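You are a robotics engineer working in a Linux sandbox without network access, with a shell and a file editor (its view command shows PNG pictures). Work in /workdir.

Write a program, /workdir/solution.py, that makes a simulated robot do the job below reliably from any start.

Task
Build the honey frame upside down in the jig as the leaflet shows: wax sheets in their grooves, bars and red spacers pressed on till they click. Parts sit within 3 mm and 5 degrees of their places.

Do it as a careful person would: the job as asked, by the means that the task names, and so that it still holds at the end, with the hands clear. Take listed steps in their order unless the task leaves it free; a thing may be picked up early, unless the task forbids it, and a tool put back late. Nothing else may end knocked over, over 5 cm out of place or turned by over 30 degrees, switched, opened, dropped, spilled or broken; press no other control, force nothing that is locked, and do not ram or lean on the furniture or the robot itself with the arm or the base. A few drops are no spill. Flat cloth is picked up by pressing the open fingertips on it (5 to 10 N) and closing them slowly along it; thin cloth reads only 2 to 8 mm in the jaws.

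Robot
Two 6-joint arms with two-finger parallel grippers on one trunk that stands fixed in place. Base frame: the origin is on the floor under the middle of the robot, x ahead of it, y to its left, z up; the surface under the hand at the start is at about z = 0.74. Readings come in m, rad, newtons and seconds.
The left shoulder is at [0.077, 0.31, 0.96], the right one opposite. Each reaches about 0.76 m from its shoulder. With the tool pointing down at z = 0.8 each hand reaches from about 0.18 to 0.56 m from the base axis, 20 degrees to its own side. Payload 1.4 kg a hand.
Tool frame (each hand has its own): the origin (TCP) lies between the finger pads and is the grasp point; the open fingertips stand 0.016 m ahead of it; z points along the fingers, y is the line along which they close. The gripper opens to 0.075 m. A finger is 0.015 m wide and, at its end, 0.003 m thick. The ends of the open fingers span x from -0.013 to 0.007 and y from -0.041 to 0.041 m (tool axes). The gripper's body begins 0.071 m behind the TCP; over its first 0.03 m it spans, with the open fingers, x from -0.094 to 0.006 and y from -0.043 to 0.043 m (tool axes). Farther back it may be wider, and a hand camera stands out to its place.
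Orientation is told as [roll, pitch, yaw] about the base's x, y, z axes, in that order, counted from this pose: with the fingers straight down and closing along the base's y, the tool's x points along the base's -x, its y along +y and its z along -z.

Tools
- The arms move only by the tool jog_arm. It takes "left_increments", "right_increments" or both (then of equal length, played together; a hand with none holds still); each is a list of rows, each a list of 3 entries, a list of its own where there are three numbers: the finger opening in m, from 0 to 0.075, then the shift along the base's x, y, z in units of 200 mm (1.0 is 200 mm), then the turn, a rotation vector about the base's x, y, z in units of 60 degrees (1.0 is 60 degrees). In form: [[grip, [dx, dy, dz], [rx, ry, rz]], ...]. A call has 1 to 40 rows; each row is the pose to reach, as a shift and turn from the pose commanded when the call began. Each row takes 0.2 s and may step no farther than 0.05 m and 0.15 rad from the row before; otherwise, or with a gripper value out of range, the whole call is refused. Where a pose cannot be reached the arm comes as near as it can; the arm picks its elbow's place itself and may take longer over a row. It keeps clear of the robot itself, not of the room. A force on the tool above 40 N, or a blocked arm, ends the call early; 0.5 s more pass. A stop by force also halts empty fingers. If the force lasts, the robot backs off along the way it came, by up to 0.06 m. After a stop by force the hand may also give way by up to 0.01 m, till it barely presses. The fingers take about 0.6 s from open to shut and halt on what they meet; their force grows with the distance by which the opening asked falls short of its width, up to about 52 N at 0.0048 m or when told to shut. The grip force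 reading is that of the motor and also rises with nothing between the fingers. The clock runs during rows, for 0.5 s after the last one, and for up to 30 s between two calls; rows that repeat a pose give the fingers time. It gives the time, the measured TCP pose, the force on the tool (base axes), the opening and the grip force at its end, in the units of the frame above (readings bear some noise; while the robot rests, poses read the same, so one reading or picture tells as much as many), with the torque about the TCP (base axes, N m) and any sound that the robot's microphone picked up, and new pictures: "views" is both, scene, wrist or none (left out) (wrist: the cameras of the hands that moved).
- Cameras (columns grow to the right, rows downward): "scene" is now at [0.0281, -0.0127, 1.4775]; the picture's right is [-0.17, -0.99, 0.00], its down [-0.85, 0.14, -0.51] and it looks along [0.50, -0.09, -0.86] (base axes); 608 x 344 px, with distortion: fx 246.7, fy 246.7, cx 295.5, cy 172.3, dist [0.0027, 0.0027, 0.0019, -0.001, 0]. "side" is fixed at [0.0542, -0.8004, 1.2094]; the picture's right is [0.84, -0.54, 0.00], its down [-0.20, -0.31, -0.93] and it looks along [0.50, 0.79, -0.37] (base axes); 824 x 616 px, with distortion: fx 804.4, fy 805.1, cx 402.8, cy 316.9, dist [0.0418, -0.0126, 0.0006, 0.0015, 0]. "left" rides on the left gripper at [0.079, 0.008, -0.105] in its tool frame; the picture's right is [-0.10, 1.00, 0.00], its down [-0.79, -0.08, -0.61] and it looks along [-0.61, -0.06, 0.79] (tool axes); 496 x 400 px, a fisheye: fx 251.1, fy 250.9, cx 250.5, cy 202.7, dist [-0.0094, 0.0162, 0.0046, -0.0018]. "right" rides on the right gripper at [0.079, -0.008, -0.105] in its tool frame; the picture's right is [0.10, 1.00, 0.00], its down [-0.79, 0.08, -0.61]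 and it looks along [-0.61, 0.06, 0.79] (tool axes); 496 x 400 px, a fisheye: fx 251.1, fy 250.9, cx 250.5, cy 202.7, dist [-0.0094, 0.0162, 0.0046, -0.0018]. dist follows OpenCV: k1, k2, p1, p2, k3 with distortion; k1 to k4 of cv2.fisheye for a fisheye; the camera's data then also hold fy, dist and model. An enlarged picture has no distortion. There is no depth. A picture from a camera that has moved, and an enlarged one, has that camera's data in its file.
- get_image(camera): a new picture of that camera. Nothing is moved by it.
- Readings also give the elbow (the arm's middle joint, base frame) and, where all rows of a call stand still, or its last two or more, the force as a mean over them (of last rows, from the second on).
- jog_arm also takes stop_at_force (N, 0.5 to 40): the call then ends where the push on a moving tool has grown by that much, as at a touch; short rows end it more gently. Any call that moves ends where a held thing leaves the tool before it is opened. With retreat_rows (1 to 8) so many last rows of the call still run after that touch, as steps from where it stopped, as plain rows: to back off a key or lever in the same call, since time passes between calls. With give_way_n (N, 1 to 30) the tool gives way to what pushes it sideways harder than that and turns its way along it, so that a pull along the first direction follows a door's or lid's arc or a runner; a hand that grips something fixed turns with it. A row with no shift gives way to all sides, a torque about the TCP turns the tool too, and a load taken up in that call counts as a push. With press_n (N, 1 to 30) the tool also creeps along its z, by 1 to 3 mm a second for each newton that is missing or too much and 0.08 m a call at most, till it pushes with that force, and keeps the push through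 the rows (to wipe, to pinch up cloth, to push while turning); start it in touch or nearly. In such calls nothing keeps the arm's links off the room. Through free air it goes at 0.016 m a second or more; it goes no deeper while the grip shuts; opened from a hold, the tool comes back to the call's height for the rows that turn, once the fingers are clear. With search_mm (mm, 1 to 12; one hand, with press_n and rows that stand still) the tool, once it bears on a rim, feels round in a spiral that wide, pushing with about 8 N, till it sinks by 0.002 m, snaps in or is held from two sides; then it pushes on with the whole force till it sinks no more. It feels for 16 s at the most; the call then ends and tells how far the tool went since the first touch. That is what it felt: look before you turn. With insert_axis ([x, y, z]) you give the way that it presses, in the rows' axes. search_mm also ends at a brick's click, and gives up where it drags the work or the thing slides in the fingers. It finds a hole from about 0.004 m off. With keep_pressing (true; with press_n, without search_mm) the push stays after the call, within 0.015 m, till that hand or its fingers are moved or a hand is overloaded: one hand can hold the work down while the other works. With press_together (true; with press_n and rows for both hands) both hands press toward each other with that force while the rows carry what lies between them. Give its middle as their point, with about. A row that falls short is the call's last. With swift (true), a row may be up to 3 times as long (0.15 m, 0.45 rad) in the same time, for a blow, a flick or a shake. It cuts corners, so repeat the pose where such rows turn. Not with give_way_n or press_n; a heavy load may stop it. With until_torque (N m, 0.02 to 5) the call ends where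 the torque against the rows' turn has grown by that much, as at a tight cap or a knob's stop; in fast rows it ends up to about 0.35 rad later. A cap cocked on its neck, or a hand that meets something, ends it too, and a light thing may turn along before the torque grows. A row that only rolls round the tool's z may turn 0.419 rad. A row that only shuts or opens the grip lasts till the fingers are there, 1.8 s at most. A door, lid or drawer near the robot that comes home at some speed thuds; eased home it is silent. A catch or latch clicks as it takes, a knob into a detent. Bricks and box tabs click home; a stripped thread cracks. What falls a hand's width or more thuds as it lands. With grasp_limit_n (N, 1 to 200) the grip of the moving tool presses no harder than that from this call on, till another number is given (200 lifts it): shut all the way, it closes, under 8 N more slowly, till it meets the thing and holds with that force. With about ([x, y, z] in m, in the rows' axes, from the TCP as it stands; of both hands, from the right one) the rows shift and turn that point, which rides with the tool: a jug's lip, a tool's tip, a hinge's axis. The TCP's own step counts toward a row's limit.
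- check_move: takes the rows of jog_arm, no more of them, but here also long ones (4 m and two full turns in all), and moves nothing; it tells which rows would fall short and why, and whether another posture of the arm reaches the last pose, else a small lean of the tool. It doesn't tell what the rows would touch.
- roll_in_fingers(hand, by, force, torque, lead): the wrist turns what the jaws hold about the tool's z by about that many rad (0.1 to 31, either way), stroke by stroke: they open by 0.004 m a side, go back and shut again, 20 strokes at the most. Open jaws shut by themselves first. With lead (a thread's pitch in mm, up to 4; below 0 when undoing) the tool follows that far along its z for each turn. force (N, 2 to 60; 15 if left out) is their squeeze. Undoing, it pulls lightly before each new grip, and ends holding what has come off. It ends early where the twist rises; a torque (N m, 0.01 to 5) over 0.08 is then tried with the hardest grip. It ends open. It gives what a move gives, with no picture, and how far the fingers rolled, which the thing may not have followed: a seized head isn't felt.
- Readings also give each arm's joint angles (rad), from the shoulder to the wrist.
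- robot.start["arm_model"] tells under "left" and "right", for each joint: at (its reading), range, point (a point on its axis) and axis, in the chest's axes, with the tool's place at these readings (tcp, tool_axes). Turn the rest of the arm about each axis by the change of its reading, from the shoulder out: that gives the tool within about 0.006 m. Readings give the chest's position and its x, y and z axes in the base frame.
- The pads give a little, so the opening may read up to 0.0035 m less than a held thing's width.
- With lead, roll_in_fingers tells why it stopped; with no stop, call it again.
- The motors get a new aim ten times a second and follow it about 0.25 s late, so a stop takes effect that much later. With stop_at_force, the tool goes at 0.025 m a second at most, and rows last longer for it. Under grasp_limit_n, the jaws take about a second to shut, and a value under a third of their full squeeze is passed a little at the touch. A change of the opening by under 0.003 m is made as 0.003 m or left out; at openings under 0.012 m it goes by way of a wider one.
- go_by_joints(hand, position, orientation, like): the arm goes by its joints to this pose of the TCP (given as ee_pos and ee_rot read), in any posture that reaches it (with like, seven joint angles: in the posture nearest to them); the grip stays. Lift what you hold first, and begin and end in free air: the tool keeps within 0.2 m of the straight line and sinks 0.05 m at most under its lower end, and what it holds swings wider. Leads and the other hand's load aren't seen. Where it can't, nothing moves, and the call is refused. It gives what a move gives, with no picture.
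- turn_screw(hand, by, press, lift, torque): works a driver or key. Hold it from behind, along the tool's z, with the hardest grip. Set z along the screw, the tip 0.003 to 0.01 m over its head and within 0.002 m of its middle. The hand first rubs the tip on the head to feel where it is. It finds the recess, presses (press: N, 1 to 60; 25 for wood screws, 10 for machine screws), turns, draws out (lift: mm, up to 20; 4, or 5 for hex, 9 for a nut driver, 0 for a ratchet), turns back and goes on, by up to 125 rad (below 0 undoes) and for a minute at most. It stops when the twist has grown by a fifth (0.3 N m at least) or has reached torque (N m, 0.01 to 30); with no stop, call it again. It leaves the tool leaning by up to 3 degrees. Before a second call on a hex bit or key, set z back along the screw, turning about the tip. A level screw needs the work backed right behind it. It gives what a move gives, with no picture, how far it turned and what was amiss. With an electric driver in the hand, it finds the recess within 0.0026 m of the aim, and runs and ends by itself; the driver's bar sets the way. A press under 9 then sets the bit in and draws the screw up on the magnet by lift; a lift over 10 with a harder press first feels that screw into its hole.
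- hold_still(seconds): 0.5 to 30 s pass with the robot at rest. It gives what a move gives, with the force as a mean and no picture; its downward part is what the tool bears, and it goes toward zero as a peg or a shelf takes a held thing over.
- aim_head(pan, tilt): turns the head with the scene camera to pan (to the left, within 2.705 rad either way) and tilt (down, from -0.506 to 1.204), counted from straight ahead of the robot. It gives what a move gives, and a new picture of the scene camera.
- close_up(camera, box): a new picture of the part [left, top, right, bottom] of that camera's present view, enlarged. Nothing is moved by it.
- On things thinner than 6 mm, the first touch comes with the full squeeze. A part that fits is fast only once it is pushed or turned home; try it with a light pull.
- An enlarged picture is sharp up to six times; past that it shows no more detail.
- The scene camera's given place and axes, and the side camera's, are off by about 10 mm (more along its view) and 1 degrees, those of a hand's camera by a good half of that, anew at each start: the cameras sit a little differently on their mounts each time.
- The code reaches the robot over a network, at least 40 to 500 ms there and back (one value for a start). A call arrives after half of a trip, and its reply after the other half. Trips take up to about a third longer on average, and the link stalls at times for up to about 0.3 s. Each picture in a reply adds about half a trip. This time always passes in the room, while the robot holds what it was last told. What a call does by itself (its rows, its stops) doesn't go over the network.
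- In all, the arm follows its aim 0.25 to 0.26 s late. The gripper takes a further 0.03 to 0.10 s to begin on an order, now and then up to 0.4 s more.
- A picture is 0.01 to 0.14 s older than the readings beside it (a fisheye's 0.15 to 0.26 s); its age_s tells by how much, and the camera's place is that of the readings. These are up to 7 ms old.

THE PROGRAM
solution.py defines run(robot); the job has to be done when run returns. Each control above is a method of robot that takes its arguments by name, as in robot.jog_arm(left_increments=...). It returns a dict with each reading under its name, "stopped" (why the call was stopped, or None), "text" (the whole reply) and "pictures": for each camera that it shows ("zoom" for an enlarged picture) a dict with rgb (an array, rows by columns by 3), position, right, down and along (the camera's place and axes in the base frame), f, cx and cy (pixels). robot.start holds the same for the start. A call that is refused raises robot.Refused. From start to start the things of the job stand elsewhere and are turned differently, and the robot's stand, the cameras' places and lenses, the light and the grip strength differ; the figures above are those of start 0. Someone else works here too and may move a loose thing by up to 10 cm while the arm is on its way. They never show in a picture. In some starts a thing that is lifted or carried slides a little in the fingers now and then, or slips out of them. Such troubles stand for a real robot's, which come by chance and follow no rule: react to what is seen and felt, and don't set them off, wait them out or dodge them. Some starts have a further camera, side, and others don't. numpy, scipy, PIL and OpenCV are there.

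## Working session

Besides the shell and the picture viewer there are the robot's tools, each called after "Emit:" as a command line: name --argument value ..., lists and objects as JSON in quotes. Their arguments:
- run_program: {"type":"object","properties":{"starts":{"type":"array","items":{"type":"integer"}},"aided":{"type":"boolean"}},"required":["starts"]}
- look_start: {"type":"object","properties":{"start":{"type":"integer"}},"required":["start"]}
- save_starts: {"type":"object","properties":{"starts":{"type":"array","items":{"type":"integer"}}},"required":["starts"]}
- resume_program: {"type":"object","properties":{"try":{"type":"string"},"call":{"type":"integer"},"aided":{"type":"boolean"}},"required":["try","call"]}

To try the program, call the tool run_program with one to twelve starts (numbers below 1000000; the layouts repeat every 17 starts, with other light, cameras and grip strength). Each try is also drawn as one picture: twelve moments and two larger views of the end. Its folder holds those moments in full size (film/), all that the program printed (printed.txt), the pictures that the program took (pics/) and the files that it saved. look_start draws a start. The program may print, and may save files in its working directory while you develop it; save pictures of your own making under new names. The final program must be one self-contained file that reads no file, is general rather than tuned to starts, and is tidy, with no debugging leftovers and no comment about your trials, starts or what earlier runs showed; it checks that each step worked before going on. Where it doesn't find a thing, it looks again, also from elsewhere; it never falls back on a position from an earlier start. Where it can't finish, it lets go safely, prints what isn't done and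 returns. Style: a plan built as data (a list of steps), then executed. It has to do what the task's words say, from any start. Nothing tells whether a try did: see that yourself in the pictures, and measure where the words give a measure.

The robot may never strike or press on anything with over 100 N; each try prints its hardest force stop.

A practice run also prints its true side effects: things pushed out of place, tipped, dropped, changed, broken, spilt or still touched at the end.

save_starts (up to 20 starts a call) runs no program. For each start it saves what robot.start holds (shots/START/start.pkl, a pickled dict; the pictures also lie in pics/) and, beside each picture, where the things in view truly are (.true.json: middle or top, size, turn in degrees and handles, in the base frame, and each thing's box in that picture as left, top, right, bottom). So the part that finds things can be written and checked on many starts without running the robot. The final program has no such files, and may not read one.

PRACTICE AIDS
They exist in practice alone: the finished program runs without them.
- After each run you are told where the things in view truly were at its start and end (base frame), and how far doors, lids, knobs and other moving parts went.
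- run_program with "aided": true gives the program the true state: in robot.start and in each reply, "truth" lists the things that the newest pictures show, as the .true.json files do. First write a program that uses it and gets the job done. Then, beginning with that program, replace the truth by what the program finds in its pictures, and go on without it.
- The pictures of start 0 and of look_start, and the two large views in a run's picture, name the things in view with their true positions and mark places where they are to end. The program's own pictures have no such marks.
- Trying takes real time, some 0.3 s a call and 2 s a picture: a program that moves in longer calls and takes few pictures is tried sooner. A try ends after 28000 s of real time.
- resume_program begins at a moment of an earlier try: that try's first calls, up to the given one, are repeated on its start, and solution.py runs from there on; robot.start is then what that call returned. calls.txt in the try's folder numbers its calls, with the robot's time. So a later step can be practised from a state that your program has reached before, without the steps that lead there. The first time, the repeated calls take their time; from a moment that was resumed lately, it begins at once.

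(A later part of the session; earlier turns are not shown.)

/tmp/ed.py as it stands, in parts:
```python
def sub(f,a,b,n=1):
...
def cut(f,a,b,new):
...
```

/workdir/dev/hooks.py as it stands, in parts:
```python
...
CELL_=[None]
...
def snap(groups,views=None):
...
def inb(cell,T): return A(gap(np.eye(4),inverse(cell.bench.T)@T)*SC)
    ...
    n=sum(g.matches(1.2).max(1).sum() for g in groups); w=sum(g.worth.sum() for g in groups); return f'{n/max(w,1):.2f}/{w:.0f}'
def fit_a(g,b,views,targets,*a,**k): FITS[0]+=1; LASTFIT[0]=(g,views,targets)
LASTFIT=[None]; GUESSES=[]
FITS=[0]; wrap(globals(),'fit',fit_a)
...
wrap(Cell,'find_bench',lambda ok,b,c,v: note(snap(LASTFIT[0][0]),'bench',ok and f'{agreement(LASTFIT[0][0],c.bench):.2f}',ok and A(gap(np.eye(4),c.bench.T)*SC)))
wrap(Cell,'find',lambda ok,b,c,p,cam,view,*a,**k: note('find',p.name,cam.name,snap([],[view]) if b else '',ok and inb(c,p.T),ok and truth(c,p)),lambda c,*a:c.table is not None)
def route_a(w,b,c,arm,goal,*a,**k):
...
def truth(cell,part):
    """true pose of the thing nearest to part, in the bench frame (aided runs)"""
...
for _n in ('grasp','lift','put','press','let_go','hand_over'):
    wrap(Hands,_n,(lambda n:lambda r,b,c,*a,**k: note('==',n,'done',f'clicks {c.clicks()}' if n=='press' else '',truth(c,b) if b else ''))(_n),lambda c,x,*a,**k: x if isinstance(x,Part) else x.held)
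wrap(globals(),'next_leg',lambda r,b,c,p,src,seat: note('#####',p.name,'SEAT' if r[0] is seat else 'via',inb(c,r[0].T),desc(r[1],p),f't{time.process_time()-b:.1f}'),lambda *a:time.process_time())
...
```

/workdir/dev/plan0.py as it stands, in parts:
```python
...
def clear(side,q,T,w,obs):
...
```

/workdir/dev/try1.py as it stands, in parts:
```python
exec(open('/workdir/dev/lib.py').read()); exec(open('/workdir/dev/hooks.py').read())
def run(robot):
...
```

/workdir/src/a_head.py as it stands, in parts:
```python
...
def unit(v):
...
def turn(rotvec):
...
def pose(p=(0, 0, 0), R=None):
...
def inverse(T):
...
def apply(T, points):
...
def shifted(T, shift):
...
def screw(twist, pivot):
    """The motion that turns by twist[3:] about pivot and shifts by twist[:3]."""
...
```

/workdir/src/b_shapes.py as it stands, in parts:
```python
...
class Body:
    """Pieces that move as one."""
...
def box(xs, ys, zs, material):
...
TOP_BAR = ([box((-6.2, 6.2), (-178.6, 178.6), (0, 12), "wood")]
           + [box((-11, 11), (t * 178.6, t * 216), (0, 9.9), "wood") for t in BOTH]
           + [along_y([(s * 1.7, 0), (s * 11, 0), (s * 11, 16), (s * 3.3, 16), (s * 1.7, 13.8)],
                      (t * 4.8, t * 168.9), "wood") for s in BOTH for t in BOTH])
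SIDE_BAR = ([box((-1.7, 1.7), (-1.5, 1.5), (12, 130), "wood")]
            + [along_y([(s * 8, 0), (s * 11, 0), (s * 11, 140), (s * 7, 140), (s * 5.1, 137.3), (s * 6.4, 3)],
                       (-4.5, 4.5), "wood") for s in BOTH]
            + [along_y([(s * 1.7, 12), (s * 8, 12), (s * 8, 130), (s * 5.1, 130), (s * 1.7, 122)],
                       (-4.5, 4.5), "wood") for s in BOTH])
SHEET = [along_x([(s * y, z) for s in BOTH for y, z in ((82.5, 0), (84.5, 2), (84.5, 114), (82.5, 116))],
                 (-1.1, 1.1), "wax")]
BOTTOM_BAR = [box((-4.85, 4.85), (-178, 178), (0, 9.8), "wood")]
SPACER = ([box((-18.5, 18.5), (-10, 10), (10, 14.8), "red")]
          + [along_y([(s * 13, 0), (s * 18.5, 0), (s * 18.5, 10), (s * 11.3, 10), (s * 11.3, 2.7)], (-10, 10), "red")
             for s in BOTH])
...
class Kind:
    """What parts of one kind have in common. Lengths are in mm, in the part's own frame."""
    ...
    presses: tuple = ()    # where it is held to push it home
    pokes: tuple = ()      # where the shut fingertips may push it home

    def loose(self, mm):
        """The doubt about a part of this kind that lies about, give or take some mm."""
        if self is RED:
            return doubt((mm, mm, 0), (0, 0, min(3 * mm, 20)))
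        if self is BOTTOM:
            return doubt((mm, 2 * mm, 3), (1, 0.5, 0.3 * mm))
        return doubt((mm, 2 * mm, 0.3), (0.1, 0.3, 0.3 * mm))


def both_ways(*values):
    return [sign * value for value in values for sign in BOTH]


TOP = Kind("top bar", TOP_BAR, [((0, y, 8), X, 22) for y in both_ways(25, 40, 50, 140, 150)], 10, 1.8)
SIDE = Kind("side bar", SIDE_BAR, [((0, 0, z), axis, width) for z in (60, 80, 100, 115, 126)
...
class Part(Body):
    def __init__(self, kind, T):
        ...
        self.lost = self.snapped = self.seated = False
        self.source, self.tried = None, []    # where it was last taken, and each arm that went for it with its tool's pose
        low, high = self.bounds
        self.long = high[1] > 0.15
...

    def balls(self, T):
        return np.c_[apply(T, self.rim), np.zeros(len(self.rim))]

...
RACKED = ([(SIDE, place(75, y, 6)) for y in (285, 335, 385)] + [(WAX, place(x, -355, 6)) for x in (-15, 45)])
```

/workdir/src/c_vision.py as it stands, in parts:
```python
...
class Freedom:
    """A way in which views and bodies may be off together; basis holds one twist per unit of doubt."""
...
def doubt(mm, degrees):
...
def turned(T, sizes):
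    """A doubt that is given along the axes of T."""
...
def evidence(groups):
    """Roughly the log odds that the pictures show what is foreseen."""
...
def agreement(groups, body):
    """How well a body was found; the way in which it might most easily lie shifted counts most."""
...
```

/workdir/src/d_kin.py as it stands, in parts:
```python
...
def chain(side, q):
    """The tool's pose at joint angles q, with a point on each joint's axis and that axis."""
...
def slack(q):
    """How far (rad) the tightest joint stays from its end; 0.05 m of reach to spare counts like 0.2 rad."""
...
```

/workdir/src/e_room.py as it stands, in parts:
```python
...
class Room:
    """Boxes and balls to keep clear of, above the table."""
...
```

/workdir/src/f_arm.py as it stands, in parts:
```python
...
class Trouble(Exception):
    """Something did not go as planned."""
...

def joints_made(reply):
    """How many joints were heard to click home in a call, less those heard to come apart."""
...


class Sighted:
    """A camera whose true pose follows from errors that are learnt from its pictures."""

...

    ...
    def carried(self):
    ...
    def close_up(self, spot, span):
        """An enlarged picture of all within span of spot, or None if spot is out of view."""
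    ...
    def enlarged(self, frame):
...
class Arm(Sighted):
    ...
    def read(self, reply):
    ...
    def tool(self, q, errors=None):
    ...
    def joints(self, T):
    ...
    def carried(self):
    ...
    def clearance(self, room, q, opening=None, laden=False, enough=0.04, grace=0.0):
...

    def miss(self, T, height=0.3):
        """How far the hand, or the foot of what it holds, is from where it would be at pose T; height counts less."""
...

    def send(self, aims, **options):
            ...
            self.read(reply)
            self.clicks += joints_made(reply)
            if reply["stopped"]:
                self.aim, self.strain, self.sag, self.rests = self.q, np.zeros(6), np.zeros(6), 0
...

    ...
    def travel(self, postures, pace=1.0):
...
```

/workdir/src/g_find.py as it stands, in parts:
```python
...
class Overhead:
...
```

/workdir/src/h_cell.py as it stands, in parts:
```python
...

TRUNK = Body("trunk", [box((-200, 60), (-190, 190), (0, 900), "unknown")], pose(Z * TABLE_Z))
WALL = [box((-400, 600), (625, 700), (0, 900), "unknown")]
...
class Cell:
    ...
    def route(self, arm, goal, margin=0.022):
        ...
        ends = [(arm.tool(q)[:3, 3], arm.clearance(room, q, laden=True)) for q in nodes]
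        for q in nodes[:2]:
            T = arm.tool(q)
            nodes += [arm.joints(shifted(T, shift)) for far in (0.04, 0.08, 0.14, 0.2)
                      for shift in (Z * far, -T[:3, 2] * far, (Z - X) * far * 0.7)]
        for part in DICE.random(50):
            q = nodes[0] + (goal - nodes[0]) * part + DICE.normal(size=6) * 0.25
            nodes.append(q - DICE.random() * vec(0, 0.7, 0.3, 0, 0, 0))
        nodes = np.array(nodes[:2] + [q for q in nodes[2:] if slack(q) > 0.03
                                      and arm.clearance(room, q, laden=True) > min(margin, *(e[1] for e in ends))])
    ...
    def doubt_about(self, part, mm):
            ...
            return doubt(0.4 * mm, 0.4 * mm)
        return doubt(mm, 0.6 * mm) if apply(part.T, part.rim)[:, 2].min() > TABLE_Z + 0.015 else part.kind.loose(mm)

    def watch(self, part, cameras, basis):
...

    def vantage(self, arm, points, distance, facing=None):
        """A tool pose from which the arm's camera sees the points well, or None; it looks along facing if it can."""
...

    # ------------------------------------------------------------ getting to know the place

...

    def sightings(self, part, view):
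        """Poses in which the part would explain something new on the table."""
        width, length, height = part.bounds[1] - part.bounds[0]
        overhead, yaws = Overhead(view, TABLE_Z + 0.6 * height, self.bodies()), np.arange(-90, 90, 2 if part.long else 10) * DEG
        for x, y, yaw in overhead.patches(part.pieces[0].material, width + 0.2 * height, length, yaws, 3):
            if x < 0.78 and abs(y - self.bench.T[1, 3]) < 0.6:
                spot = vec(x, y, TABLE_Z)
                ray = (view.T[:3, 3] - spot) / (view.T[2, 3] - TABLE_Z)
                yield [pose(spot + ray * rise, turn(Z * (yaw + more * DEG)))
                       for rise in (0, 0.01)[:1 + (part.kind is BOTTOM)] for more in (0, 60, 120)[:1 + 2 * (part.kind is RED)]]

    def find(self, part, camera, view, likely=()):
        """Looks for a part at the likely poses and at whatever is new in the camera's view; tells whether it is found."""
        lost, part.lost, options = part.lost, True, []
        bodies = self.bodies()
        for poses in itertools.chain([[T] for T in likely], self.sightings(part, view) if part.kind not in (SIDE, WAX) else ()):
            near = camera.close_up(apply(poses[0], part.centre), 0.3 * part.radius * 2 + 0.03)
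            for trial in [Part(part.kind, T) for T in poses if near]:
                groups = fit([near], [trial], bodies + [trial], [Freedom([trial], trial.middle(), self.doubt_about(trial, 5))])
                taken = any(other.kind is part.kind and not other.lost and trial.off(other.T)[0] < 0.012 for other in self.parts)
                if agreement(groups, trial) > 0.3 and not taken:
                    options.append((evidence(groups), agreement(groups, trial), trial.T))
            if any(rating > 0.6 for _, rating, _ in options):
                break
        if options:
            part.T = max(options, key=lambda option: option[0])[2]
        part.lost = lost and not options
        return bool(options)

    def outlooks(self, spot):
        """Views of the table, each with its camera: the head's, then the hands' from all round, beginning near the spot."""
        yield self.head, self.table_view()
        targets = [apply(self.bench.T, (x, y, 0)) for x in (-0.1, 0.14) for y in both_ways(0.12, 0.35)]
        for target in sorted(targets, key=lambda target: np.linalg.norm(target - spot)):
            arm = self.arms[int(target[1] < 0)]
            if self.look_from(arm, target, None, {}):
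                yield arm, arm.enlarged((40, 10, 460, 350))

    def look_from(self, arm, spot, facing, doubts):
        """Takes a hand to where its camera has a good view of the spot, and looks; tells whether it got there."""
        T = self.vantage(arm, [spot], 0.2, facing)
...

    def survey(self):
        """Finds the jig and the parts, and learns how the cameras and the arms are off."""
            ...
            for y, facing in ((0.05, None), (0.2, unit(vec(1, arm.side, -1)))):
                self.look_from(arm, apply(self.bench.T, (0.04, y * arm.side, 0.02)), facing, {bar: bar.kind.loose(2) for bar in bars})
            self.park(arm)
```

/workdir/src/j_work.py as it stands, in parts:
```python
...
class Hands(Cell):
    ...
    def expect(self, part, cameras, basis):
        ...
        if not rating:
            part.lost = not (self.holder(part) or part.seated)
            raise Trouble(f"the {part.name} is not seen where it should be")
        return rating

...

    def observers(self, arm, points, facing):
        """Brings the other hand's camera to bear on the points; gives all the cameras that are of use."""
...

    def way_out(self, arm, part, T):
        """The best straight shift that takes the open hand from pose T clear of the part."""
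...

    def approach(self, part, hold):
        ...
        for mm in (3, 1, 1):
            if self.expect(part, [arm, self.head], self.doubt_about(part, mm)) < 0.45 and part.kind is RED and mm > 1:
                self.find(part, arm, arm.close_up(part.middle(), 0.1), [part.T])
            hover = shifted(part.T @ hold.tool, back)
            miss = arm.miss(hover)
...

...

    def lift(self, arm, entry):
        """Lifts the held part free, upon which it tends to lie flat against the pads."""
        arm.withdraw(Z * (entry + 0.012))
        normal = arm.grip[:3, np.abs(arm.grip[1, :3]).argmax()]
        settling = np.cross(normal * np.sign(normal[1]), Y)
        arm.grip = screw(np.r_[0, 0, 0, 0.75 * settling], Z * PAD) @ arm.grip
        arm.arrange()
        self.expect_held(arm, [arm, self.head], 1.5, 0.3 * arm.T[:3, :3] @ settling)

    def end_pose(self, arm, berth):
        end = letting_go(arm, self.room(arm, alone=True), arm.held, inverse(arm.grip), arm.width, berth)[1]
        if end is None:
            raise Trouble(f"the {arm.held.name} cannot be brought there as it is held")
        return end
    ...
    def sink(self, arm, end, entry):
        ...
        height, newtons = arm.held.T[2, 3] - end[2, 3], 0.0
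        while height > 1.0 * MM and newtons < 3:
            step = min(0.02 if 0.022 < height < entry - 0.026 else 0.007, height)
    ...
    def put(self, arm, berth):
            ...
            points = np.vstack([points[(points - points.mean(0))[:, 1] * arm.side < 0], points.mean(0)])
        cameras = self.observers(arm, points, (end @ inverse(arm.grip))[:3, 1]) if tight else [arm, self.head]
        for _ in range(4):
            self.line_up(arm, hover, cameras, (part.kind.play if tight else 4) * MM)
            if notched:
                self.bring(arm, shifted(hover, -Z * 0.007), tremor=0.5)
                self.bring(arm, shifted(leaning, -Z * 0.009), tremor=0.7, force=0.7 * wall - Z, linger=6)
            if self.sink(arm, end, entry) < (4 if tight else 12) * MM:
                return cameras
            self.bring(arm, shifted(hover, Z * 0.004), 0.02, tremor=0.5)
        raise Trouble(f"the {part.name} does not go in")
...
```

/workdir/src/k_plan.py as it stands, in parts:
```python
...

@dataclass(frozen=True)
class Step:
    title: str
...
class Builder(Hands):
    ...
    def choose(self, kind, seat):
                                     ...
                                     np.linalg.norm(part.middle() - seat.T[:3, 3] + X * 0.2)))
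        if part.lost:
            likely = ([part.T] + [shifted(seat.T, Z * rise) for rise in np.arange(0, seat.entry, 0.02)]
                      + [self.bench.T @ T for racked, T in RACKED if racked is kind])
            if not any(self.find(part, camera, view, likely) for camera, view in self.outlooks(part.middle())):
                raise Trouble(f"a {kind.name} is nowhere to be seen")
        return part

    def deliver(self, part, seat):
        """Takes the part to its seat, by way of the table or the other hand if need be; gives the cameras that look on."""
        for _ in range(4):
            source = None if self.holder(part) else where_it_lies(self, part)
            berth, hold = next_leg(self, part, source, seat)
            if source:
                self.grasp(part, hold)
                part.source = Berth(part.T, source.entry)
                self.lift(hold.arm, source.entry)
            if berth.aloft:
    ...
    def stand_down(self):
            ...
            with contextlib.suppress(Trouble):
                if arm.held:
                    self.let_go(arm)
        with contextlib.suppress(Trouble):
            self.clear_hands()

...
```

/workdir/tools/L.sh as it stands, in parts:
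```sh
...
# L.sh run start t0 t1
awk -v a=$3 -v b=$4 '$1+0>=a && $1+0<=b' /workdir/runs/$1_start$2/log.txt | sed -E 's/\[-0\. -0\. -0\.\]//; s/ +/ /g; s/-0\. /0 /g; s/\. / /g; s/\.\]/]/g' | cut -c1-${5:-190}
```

View /workdir/start0/pics/000_side.png

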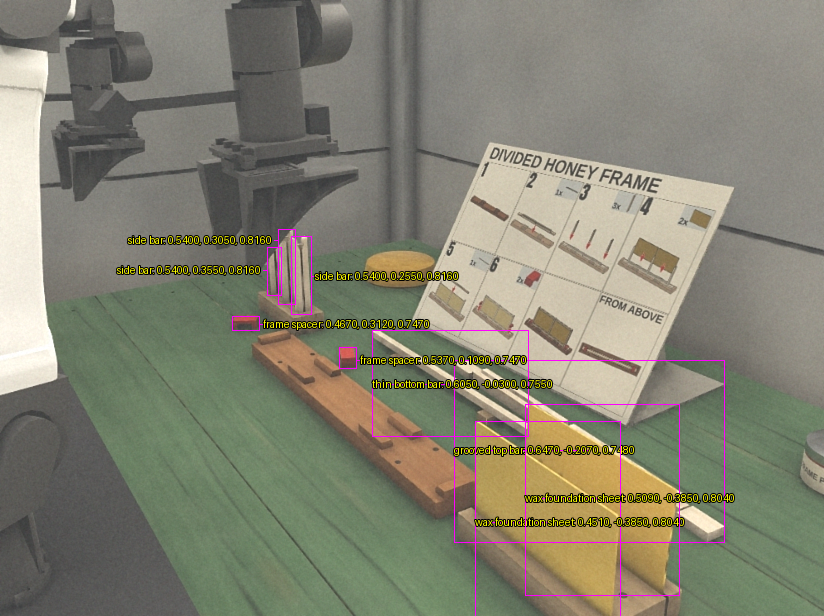

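```bash
cd /workdir && cat > /tmp/e3.py <<'EOF'
import sys; sys.path.insert(0,'/tmp')
from ed import *
f='src/b_shapes.py'
sub(f,'''    pokes: tuple = ()      # where the shut fingertips may push it home
''','''    pokes: tuple = ()      # where the shut fingertips may push it home
    lying: tuple = ((0, 0, 0),)    # the turns about x, y and z (degrees) in which it may lie on the table, the usual first
''')
cut(f,'TOP = Kind(','TWINS =','''TOP = Kind("top bar", TOP_BAR, [((0, y, 8), X, 22) for y in both_ways(25, 40, 50, 140, 150)], 10, 1.8,
           lying=[(0, roll, 0) for roll in (0, 90, 180, 270)])
SIDE = Kind("side bar", SIDE_BAR, [((0, 0, z), axis, width) for z in (60, 80, 100, 115, 126) for axis, width in ((X, 22), (Y, 9))],
            16, 1.2, 18, [(0, 0, 0)], lying=[(90, roll, yaw) for roll in (0, 90) for yaw in (0, 180)])
WAX = Kind("wax sheet", SHEET, [((0, y, z), X, 2.2) for y in range(-60, 61, 15) for z in (88, 100)], 128, 1.8,
           lying=[(0, 90, 0), (0, 270, 0)])
BOTTOM = Kind("bottom bar", BOTTOM_BAR, [((0, y, z), X, 9.7) for y in both_ways(20, 40, 60, 85, 110, 135, 154) for z in (4, 7.5)],
              10, 1.3, 23, [(0, y, 0) for y in (0, -173, 173)])
RED = Kind("spacer", SPACER, [((0, 0, 9), X, 37), ((0, 0, 12.5), X, 37), ((0, 0, 9), Y, 20)], 10, 1.2, 22, [(0, 0, 10)], [(0, 0, 14.8)],
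           lying=[(tip, 0, yaw) for tip in (0, 90, 180, 270) for yaw in (0, 60, 120)] + [(0, 90, yaw) for yaw in range(0, 360, 60)])
''')
sub(f,'''        self.source, self.tried = None, []    # where it was last taken, and each arm that went for it with its tool's pose
''','''        self.source = None    # where it was last taken up
        self.tried = []       # each arm that has gone for it, with the tool's pose
        self.mirages = []     # poses in which it seemed to lie but was not found from near by
''')
cut(f,'''    def loose(self, mm):''','''def both_ways''','''
''')
sub(f,'''    def balls(self, T):''','''    def loose(self, mm):
        """The doubt about its pose where it lies flat or stands in its rack, give or take some mm."""
        if self.kind is RED:
            return doubt((mm, mm, 0), (0, 0, min(3 * mm, 20)))
        along = self.T[:2, np.argmax((self.bounds[1] - self.bounds[0]) * (np.abs(self.T[2, :3]) < 0.7))]
        return turned(pose(R=turn(Z * np.arctan2(-along[0], along[1]))), doubt((mm, 2 * mm, 3), (1, 0.5, 0.3 * mm)) if self.kind is BOTTOM
                      else doubt((mm, 2 * mm, 0.3), (0.1, 0.3, min(0.06 * mm / self.radius, mm))))

    def balls(self, T):''')
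f='src/f_arm.py'
cut(f,'def joints_made','class Sighted','''def heard(reply, *sounds):
    """How often these sounds were heard in a call."""
    return sum(line.count(sound) for line in reply["text"].splitlines() if line.startswith("heard") for sound in sounds)


''')
sub(f,'''            self.clicks += joints_made(reply)
''','''            self.clicks += heard(reply, "snap", "click") - heard(reply, "pop")
            if self.held and heard(reply, "snap", "click"):
                self.held.snapped = True
''')
sub(f,'''    def miss(self, T''','''    def purchase(self):
        """How deep the fingertips reach into the outline of what they hold."""
        points, (low, high) = apply(inverse(self.grip), FINGER_POINTS * (1, 0, 1)), self.held.bounds
        return np.minimum(points - low, high - points)[:, np.abs(self.grip[1, :3]) < 0.7].min(1).max()

    def miss(self, T''')
f='src/h_cell.py'
sub(f,'''TRUNK = Body("trunk", [box((-200, 60), (-190, 190), (0, 900), "unknown")], pose(Z * TABLE_Z))''',
'''TRUNK = Body("trunk", [box((-200, 125), (-420, 420), (0, 155), "unknown"), box((-50, 50), (-60, 60), (0, 900), "unknown")],
             pose(Z * TABLE_Z), compact=False)''')
cut(f,'''        for q in nodes[:2]:
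            T = arm.tool(q)''','''        nodes = np.array(nodes[:2] +''','''        for q in nodes[:2]:
            T = arm.tool(q)
            nodes += [arm.joints(shifted(T, way * far)) for far in (0.04, 0.08, 0.14, 0.2)
                      for way in (Z, -T[:3, 2], unit(Z - X), *unit(Z + DICE.normal(size=(2, 3))))]
        for shares in DICE.dirichlet((1, 1, 0.4), 60):
            nodes.append(shares @ [arm.q, goal, self.rest(arm)] + DICE.normal(size=6) * 0.25 - DICE.random() * vec(0, 0.7, 0.3, 0, 0, 0))
''')
sub(f,'''        return doubt(mm, 0.6 * mm) if apply(part.T, part.rim)[:, 2].min() > TABLE_Z + 0.015 else part.kind.loose(mm)
''','''        flat = apply(part.T, part.rim)[:, 2].min() < TABLE_Z + 0.015 and np.abs(part.T[2, :3]).max() > np.cos(3 * DEG)
        return part.loose(mm) if flat else doubt(mm, min(0.08 / part.radius, 2) * mm)
''')
cut(f,'''    def vantage(self''','''    # ------------------------------------------------------------ getting to know''','''    def vantages(self, arm, points, distance, facing, afresh):
        """A few postures in which the arm's camera sees the points well; it looks along facing if it can."""
        poses = np.vstack([aimed(np.mean(points, 0), range(-120, 121, 20), (25, 45, 60, 75), range(-120, 121, 30), far)
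                           for far in (distance, distance + 0.06)])
        qs = arm.joints(poses)
        sights, moves = unit(np.mean(points, 0) - (poses @ arm.lens)[:, :3, 3]), np.linalg.norm(qs - arm.q, axis=1)
        costs = 0.05 * moves + np.arange(len(qs)) // (len(qs) // 2) * 0.15 + 0.5 * afresh * (moves < 0.5)
        costs += DICE.random(len(qs)) * 0.1 + (0 if facing is None else 1 - np.abs(sights @ facing))
        room, own, options = self.room(arm), [*arm.carried(), *arm.links], []
        for k in sorted(np.flatnonzero(slack(qs) > 0.08), key=lambda k: costs[k])[:500]:
            if sum(cost < costs[k] for cost, _ in options) >= 4:
                break
            if arm.clearance(room, qs[k]) > 0.03:
                options.append((costs[k] + 1.5 * (1 - self.sees((poses[k] @ arm.lens)[:3, 3], points, own)), k))
        return [qs[k] for _, k in sorted(options)[:4]]

    def bring_eye(self, arm, points, distance, facing=None, afresh=False):
        """Takes a hand to where its camera sees the points well, if afresh to a new place; tells whether it got there."""
        for q in self.vantages(arm, points, distance, facing, afresh):
            way = self.route(arm, q)
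            if way is not None:
                arm.travel(way)
                return True
        return False

''')
cut(f,'''    def sightings(self''','''    def survey(self):''','''    def sightings(self, part, view):
        """Lists of poses in which the part would explain a patch of its colour in the view."""
        turns = Rotation.from_euler("xyz", part.kind.lying, degrees=True).as_matrix()
        sizes = np.abs(turns) @ (part.bounds[1] - part.bounds[0])
        (width, length, height), eye = sizes[0], view.T[:3, 3]
        overhead = Overhead(view, TABLE_Z + height / 2, [body for body in self.bodies() if body is not self.bench])
        room = Room([self.bench] + [other for other in self.parts if not other.lost])
        yaws = np.arange(-90, 90, 2 if part.long else 6) * DEG
        for x, y, yaw in overhead.patches(part.pieces[0].material, width + 0.2 * height, length, yaws, 4):
            spot, poses = vec(x, y, TABLE_Z + height / 2), []
            for R, size in zip(turn(Z * yaw) @ turns, sizes):
                middle = spot + (eye - spot) * (size[2] - height) / 2 / (eye - spot)[2]
                poses += propped(room, part, pose(middle - R @ part.centre, R), turn(Z * yaw) @ Y * size[1] / 2, eye)
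            if x < 0.8 and poses:
                yield poses

    def find(self, part, camera, view, likely=(), least=0.5):
        """Looks for a part at the likely poses and at whatever is new in the camera's view; tells whether it is found."""
        lost, part.lost, options = part.lost, True, []
        bodies = self.bodies()
        barred = part.mirages + [other.T for other in self.parts if other.kind is part.kind and not other.lost]
        for poses in itertools.chain([[T] for T in likely], self.sightings(part, view)):
            near = camera.close_up(apply(poses[0], part.centre), 0.6 * part.radius + 0.03)
            for trial in [Part(part.kind, T) for T in poses if near]:
                groups = fit([near], [trial], bodies + [trial], [Freedom([trial], trial.middle(), self.doubt_about(trial, 5))])
                if agreement(groups, trial) > least and not any(trial.near(T, 12) for T in barred):
                    upright = 4 * (trial.T[2, 2] > 0.9)
                    options.append((evidence(groups) + upright, agreement(groups, trial), trial.T))
            if any(rating > 0.65 for _, rating, _ in options):
                break
        if options:
            part.T = max(options, key=lambda option: option[0])[2]
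        part.lost = lost and not options
        return bool(options)

    def outlooks(self, spot):
        """Views of the table, each with its camera: the head's, then the hands' from all round, beginning near the spot."""
        yield self.head, self.table_view()
        targets = [apply(self.bench.T, (x, y, 0)) for x in (-0.1, 0.14) for y in both_ways(0.12, 0.35)]
        for target in sorted(targets, key=lambda target: np.linalg.norm(target - spot)):
            arm = self.arms[int(target[1] < 0)]
            self.park(self.other(arm))
            if self.bring_eye(arm, [target], 0.2):
                view = arm.enlarged((40, 10, 460, 350))
                self.look([(arm, view)], {})
                yield arm, view

''')
sub(f,'''                self.look_from(arm, apply(self.bench.T, (0.04, y * arm.side, 0.02)), facing, {bar: bar.kind.loose(2) for bar in bars})
''','''                spot = apply(self.bench.T, (0.04, y * arm.side, 0.02))
                if self.bring_eye(arm, [spot], 0.2, facing):
                    self.look([(arm, arm.close_up(spot, 0.2))], {bar: bar.loose(2) for bar in bars})
''')
sub(f,'''@dataclass
class Guess:''','''def propped(room, part, T, half, eye):
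    """Poses that look like T from the eye but lie on top of what is in the way, level or with one end down.

    half leads from the part's middle to one of its ends.
    """
    middle, poses = apply(T, part.centre), []
    ends = np.array([middle - half, middle + half])
    for shares in ((1, 1), (1, 0), (0, 1))[:1 if part.kind is RED else 3]:
        for rise in np.arange(0, 0.07, 0.002):
            a, b = ends + (eye - ends) / (eye - ends)[:, 2:] * rise * np.c_[list(shares)]
            U = screw(np.r_[(a + b) / 2 - middle, np.cross(unit(half), unit(b - a))], middle) @ T
            if room.clearance(part.balls(U), floor=-np.inf) > -1.5 * MM:
                poses.append(U)
                break
        if poses and poses[0][2, 3] < T[2, 3] + MM:
            break
    return poses


@dataclass
class Guess:''')
f='src/j_work.py'
cut(f,'''    def observers(self''','''    def way_out(self''','')
sub(f,'''        cameras = self.observers(arm, points, (end @ inverse(arm.grip))[:3, 1]) if tight else [arm, self.head]
        for _ in range(4):
            self.line_up(arm, hover, cameras, (part.kind.play if tight else 4) * MM)
            if notched:
                self.bring(arm, shifted(hover, -Z * 0.007), tremor=0.5)
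                self.bring(arm, shifted(leaning, -Z * 0.009), tremor=0.7, force=0.7 * wall - Z, linger=6)
            if self.sink(arm, end, entry) < (4 if tight else 12) * MM:
                return cameras
''','''        cameras, other = [arm, self.head], self.other(arm)
        for attempt, aside in enumerate(np.outer((0, 0, 0, 1.5, -1.5), end[:3, 0] * MM)):
            if tight and attempt % 2 == 0 and self.bring_eye(other, points, 0.13, (end @ inverse(arm.grip))[:3, 1], attempt > 0):
                cameras = [other, arm, self.head]
            self.line_up(arm, shifted(hover, aside), cameras, (part.kind.play if tight else 4) * MM)
            if notched:
                self.bring(arm, shifted(hover, aside - Z * 0.007), tremor=0.5)
                self.bring(arm, shifted(leaning, aside - Z * 0.009), tremor=0.7, force=0.7 * wall - Z, linger=6)
            if self.sink(arm, shifted(end, aside), entry) < (4 if tight else 12) * MM or part.snapped:
                return cameras
''')
sub(f,'''        while height > 1.0 * MM and newtons < 3:''','''        while height > 1.0 * MM and newtons < 3 and not arm.held.snapped:''')
sub(f,'''        self.expect_held(arm, [arm, self.head], 1.5, 0.3 * arm.T[:3, :3] @ settling)
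''','''        self.expect_held(arm, [arm, self.head], 1.5, 0.3 * arm.T[:3, :3] @ settling)
        if arm.purchase() < 2.5 * MM and len(part.tried) < 3:
            self.sink(arm, part.source.T, entry)
            self.let_go(arm)
            raise Trouble(f"the {part.name} has slid in the fingers")
''')
sub(f,'''    def lift(self, arm, entry):
        """Lifts the held part free, upon which it tends to lie flat against the pads."""
''','''    def lift(self, arm, entry):
        """Lifts the held part free, upon which it tends to lie flat against the pads; sets it back if it hangs by an edge."""
        part = arm.held
        part.source = Berth(part.T, entry)
''')
sub(f,'''            if self.expect(part, [arm, self.head], self.doubt_about(part, mm)) < 0.45 and part.kind is RED and mm > 1:
                self.find(part, arm, arm.close_up(part.middle(), 0.1), [part.T])
''','''            if self.expect(part, [arm, self.head], self.doubt_about(part, mm)) < 0.45 and part.kind is RED and not part.seated:
                self.find(part, arm, arm.enlarged((90, 40, 410, 330)), [part.T])
''')
sub(f,'''            part.lost = not (self.holder(part) or part.seated)
''','''            part.lost = not (self.holder(part) or part.seated)
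            part.mirages += [part.T] * part.lost
''')
f='src/k_plan.py'
sub(f,'''                part.source = Berth(part.T, source.entry)
''','')
cut(f,'''        if part.lost:
            likely''','''    def deliver(''','''        if part.lost:
            self.seek(part, seat)
        return part

    def seek(self, part, seat):
        """Looks all over for a lost part, at first only for a clear sight of it."""
        likely = ([part.T] + [shifted(seat.T, Z * rise) for rise in np.arange(0, seat.entry, 0.02)]
                  + [self.bench.T @ T for kind, T in RACKED if kind is part.kind])
        for least in (0.55, 0.35):
            if any(self.find(part, camera, view, likely, least) for camera, view in self.outlooks(part.middle())):
                return
            part.mirages.clear()
        raise Trouble(f"a {part.name} is nowhere to be seen")

''')
sub(f,'''                if arm.held:
                    self.let_go(arm)
''','''                if arm.held:
                    self.sink(arm, shifted(arm.held.T, Z * (TABLE_Z - apply(arm.held.T, arm.held.rim)[:, 2].min())), 0)
                    self.let_go(arm)
''')
f='dev/hooks.py'
sub(f,"ok and inb(c,p.T),ok and truth(c,p)),lambda c,*a:c.table is not None)","ok and inb(c,p.T),ok and truth(c,p),'|',*RATED,f't{time.process_time()-b[1]:.0f}'),lambda c,*a:(RATED.clear(),time.process_time(),c.table is not None))")
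sub(f,"snap([],[view]) if b else ''","snap([],[view]) if b[2] else ''")
sub(f,"def fit_a(g,b,views,targets,*a,**k): FITS[0]+=1; LASTFIT[0]=(g,views,targets)","""RATED=[]
def fit_a(g,b,views,targets,*a,**k):
    FITS[0]+=1; LASTFIT[0]=(g,views,targets); c=CELL_[0]; t=targets[0]
    if len(targets)==1 and isinstance(t,Part) and t not in c.parts and agreement(g,t)>0.3: RATED.append(f"{agreement(g,t):.2f}/{evidence(g):.0f}@{(apply(inverse(c.bench.T),t.middle())*1e3).round().astype(int).tolist()}u{t.T[2,2]:.0f}".replace(' ',''))""")
sub(f,"f'clicks {c.clicks()}' if n=='press' else ''","f'clicks {c.clicks()}' if n=='press' else f'purchase {a[0].purchase()*1e3:.1f}' if n in('lift','put') else ''")
EOF
python3 /tmp/e3.py && grep -n "kind.loose\|\.vantage(\|observers\|look_from" src/*.py; cat > solution.py <<'EOF'
exec(open('/workdir/dev/lib.py').read()); exec(open('/workdir/dev/hooks.py').read())
PLAN=[]
EOF
```

```text
(no output)
```

Emit:
run_program --starts '[17,28,30,23]' --aided true

```text
start 17: the program ran to its end; ended at 67 s after 33 calls; force stops 0; side effects: none; picture: runs/027_start17/film.png
truly, at the start (base frame, m): grooved top bar middle [0.647, -0.208, 0.748], turned 87.0 degrees; wax foundation sheet middle [0.451, -0.385, 0.804], turned -90.0 degrees; wax foundation sheet middle [0.509, -0.385, 0.804], turned -90.0 degrees; side bar middle [0.54, 0.355, 0.816], turned -90.0 degrees; side bar middle [0.54, 0.305, 0.816], turned -90.0 degrees; side bar middle [0.54, 0.255, 0.816], turned -90.0 degrees; thin bottom bar middle [0.605, -0.03, 0.755], turned -90.0 degrees; frame spacer middle [0.467, 0.312, 0.747], turned -122.0 degrees; frame spacer middle [0.537, 0.109, 0.747], turned -24.0 degrees
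truly, at the end (base frame, m): grooved top bar middle [0.647, -0.208, 0.748], turned 87.0 degrees; wax foundation sheet middle [0.451, -0.385, 0.804], turned -90.0 degrees; wax foundation sheet middle [0.509, -0.385, 0.804], turned -90.0 degrees; side bar middle [0.54, 0.355, 0.816], turned -90.0 degrees; side bar middle [0.54, 0.305, 0.816], turned -90.0 degrees; side bar middle [0.54, 0.255, 0.816], turned -90.0 degrees; thin bottom bar middle [0.605, -0.03, 0.755], turned -90.0 degrees; frame spacer middle [0.467, 0.312, 0.747], turned -122.0 degrees; frame spacer middle [0.537, 0.109, 0.747], turned -24.0 degrees

start 28: the program ran to its end; ended at 65 s after 33 calls; force stops 0; side effects: none; picture: runs/027_start28/film.png
truly, at the start (base frame, m): grooved top bar middle [0.564, -0.143, 0.748], turned -91.0 degrees; wax foundation sheet middle [0.451, -0.485, 0.804], turned -90.0 degrees; wax foundation sheet middle [0.509, -0.485, 0.804], turned -90.0 degrees; side bar middle [0.54, 0.255, 0.816], turned -90.0 degrees; side bar middle [0.54, 0.205, 0.816], turned -90.0 degrees; side bar middle [0.54, 0.155, 0.816], turned -90.0 degrees; thin bottom bar middle [0.605, -0.13, 0.755], turned -90.0 degrees; frame spacer middle [0.372, 0.227, 0.747], turned -88.0 degrees; frame spacer middle [0.619, 0.088, 0.747], turned -113.0 degrees
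truly, at the end (base frame, m): grooved top bar middle [0.564, -0.143, 0.748], turned -91.0 degrees; wax foundation sheet middle [0.451, -0.485, 0.804], turned -90.0 degrees; wax foundation sheet middle [0.509, -0.485, 0.804], turned -90.0 degrees; side bar middle [0.54, 0.255, 0.816], turned -90.0 degrees; side bar middle [0.54, 0.205, 0.816], turned -90.0 degrees; side bar middle [0.54, 0.155, 0.816], turned -90.0 degrees; thin bottom bar middle [0.605, -0.13, 0.755], turned -90.0 degrees; frame spacer middle [0.372, 0.227, 0.747], turned -88.0 degrees; frame spacer middle [0.619, 0.088, 0.747], turned -113.0 degrees

start 30: the program ran to its end; ended at 64 s after 34 calls; force stops 0; side effects: none; picture: runs/027_start30/film.png
truly, at the start (base frame, m): grooved top bar middle [0.548, -0.041, 0.748], turned -88.0 degrees; wax foundation sheet middle [0.451, -0.385, 0.804], turned -90.0 degrees; wax foundation sheet middle [0.509, -0.385, 0.804], turned -90.0 degrees; side bar middle [0.54, 0.355, 0.816], turned -90.0 degrees; side bar middle [0.54, 0.305, 0.816], turned -90.0 degrees; side bar middle [0.54, 0.255, 0.816], turned -90.0 degrees; thin bottom bar middle [0.605, -0.03, 0.755], turned -90.0 degrees; frame spacer middle [0.362, 0.201, 0.747], turned 65.0 degrees; frame spacer middle [0.47, 0.308, 0.747], turned 29.0 degrees
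truly, at the end (base frame, m): grooved top bar middle [0.548, -0.041, 0.748], turned -88.0 degrees; wax foundation sheet middle [0.451, -0.385, 0.804], turned -90.0 degrees; wax foundation sheet middle [0.509, -0.385, 0.804], turned -90.0 degrees; side bar middle [0.54, 0.355, 0.816], turned -90.0 degrees; side bar middle [0.54, 0.305, 0.816], turned -90.0 degrees; side bar middle [0.54, 0.255, 0.816], turned -90.0 degrees; thin bottom bar middle [0.605, -0.03, 0.755], turned -90.0 degrees; frame spacer middle [0.362, 0.201, 0.747], turned 65.0 degrees; frame spacer middle [0.47, 0.308, 0.747], turned 29.0 degrees

start 23: the program ran to its end; ended at 73 s after 33 calls; force stops 0; side effects: none; picture: runs/027_start23/film.png
truly, at the start (base frame, m): grooved top bar middle [0.682, 0.025, 0.748], turned 91.0 degrees; wax foundation sheet middle [0.451, -0.385, 0.804], turned -90.0 degrees; wax foundation sheet middle [0.509, -0.385, 0.804], turned -90.0 degrees; side bar middle [0.54, 0.355, 0.816], turned -90.0 degrees; side bar middle [0.54, 0.305, 0.816], turned -90.0 degrees; side bar middle [0.54, 0.255, 0.816], turned -90.0 degrees; thin bottom bar middle [0.632, -0.05, 0.745], turned -89.0 degrees; frame spacer middle [0.577, 0.169, 0.747], turned 157.0 degrees; frame spacer middle [0.395, 0.005, 0.747], turned -5.0 degrees
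truly, at the end (base frame, m): grooved top bar middle [0.682, 0.025, 0.748], turned 91.0 degrees; wax foundation sheet middle [0.451, -0.385, 0.804], turned -90.0 degrees; wax foundation sheet middle [0.509, -0.385, 0.804], turned -90.0 degrees; side bar middle [0.54, 0.355, 0.816], turned -90.0 degrees; side bar middle [0.54, 0.305, 0.816], turned -90.0 degrees; side bar middle [0.54, 0.255, 0.816], turned -90.0 degrees; thin bottom bar middle [0.632, -0.05, 0.745], turned -89.0 degrees; frame spacer middle [0.577, 0.169, 0.747], turned 157.0 degrees; frame spacer middle [0.395, 0.005, 0.747], turned -5.0 degrees
```

```bash
cd /workdir && for s in 17 28 30 23; do grep -h "find\|END\|route" runs/027_start$s/log.txt | sed -E 's/ +/ /g; s/ est \[[^]]*\]//' | cut -c1-420; done
```

```text
 18.0 find top bar scene [182.6 -177.5 -0.2 0.1 -0.1 -2.9] TRUE [182. -178. 8.] yaw 87.0 tilt 0 | 0.91/79@[183,-178,8]u1 0.44/4@[181,-177,11]u-0 0.51/26@[181,-178,8]u-1 t1
 18.0 find bottom bar scene [140.6 0.3 10.1 -0.3 -0.1 -0.3] TRUE [140. 0. 15.] yaw -90.0 tilt 0 | 0.87/32@[141,0,15]u1 t0
 18.0 find spacer scene [3.4 342.6 0. 0. 0. -31.5] TRUE [2. 342. 7.] yaw -122.0 tilt 0 | 0.77/24@[3,343,7]u1 0.30/-3@[2,342,10]u0 0.33/-1@[3,343,7]u-1 0.35/-7@[2,342,10]u-0 t0
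 18.0 find spacer scene [73.2 139.6 0. 0. 0. 65.8] TRUE [72. 139. 7.] yaw -24.0 tilt 0 | 0.87/28@[73,140,7]u1 0.36/-3@[72,138,10]u0 0.40/2@[73,140,7]u-1 0.34/3@[72,138,10]u-0 t0
 67.2 END cpu 4
 17.1 find top bar scene [99.6 -13.3 0.1 0. -0.1 -1.2] TRUE [99. -13. 8.] yaw -91.0 tilt 0 | 0.93/79@[100,-13,8]u1 0.44/1@[99,-13,11]u-0 0.54/30@[98,-13,8]u-1 0.37/-1@[93,-13,11]u-0 t1
 17.1 find bottom bar scene [143.1 0.4 6.9 -1.3 -0.1 -1.1] TRUE [140. 0. 15.] yaw -90.0 tilt 0 | 0.90/34@[143,0,12]u1 t0
 17.1 find spacer scene [-92.3 357.8 0. 0. 0. 2.3] TRUE [-93. 357. 7.] yaw -88.0 tilt 0 | 0.85/24@[-92,358,7]u1 0.32/1@[-95,359,10]u0 0.44/6@[-92,358,7]u-1 0.35/-2@[-95,359,10]u-0 0.38/0@[-92,351,18]u0 t0
 17.1 find spacer scene [154.5 218.4 0. 0. 0. -23.4] TRUE [154. 218. 7.] yaw -113.0 tilt 0 | 0.77/22@[155,218,7]u1 0.34/-1@[150,218,10]u0 0.38/-1@[155,219,7]u-1 0.39/0@[151,220,10]u-0 0.31/-5@[146,212,18]u0 0.32/-4@[146,212,18]u0 t0
 64.8 END cpu 4
 17.0 find top bar scene [83.2 -10.9 0.1 0. -0.1 1.5] TRUE [83. -11. 8.] yaw -88.0 tilt 0 | 0.96/79@[83,-11,8]u1 0.41/-2@[83,-11,11]u-0 0.51/22@[83,-11,7]u-1 0.32/-6@[77,-13,11]u-0 t1
 17.0 find bottom bar scene [140.8 0.2 9.9 -0.3 -0.1 -0.3] TRUE [140. 0. 15.] yaw -90.0 tilt 0 | 0.87/32@[141,0,15]u1 t1
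 17.0 find spacer scene [-102.7 231.3 0. 0. 0. -24.9] TRUE [-103. 231. 7.] yaw 65.0 tilt 0 | 0.85/23@[-103,231,7]u1 0.39/2@[-103,231,7]u-1 0.37/-4@[-104,232,10]u-0 t0
 17.0 find spacer scene [5.8 338.3 0. 0. 0. -61. ] TRUE [5. 338. 7.] yaw 29.0 tilt 0 | 0.87/22@[6,338,7]u1 0.44/1@[-6,341,7]u1 0.34/2@[5,337,10]u0 0.38/-1@[5,337,10]u-0 0.38/3@[-12,338,18]u0 0.44/2@[-9,337,18]u0 0.41/1@[-9,337,18]u0 t0
 63.6 END cpu 4
 20.1 find top bar scene [218.1 55.7 0.2 0. -0. 0.6] TRUE [217. 55. 8.] yaw 91.0 tilt 0 | 0.95/68@[218,56,8]u1 0.47/29@[215,56,7]u-1 0.32/0@[210,56,11]u-0 t1
 20.1 find bottom bar scene [167.5 -19.5 0.5 -0. -0. 0.8] TRUE [167. -20. 5.] yaw -89.0 tilt 0 | 0.93/28@[167,-19,5]u1 t0
 20.1 find spacer scene [113. 199.6 0. 0. 0. 66.7] TRUE [112. 199. 7.] yaw 157.0 tilt 0 | 0.87/28@[113,200,7]u1 0.80/23@[113,200,7]u1 0.35/-4@[111,198,10]u0 0.42/4@[113,200,7]u-1 t0
 20.1 find spacer scene [-69.1 35.4 0. 0. 0. 84.9] TRUE [-70. 35. 7.] yaw -5.0 tilt 0 | 0.87/24@[-69,35,7]u1 0.39/-1@[-69,35,10]u0 0.34/1@[-69,35,7]u-1 0.39/1@[-74,35,10]u-0 0.48/4@[-79,46,18]u0 0.35/-2@[-79,46,18]u0 t0
 72.6 END cpu 4
```

```bash
cd /workdir && cat > solution.py <<'EOF'
exec(open('/workdir/dev/lib.py').read()); exec(open('/workdir/dev/hooks.py').read())
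SETBACKS=7
EOF
cat > tools/sum.sh <<'EOF'
#!/bin/bash
# sum.sh RUN : one line per start
for d in /workdir/runs/$1_start*; do s=${d##*start}; echo "$s L$((s%17)) snaps $(grep -o 'heard:.*' $d/log.txt | grep -o 'snap' | wc -l) pops $(grep -o 'heard:.*' $d/log.txt | grep -o 'pop' | wc -l) thud $(grep -c thud $d/log.txt) done $(grep -c 'PRINT done' $d/log.txt) setb $(grep -c 'PRINT setback' $d/log.txt) via $(grep -c '##### .* via' $d/log.txt) repress $(grep -c '### press' $d/log.txt) noroute $(grep -c 'route.*None' $d/log.txt) leant $(grep -c 'leant' $d/log.txt) purch $(grep 'lift done' $d/log.txt | grep -o 'purchase [-0-9.]*' | cut -d' ' -f2 | cut -d. -f1 | tr '\n' ' ') $(tail -1 $d/log.txt | sed 's/ \+/ /g')"; done
EOF
chmod +x tools/sum.sh
```

```text
(no output)
```

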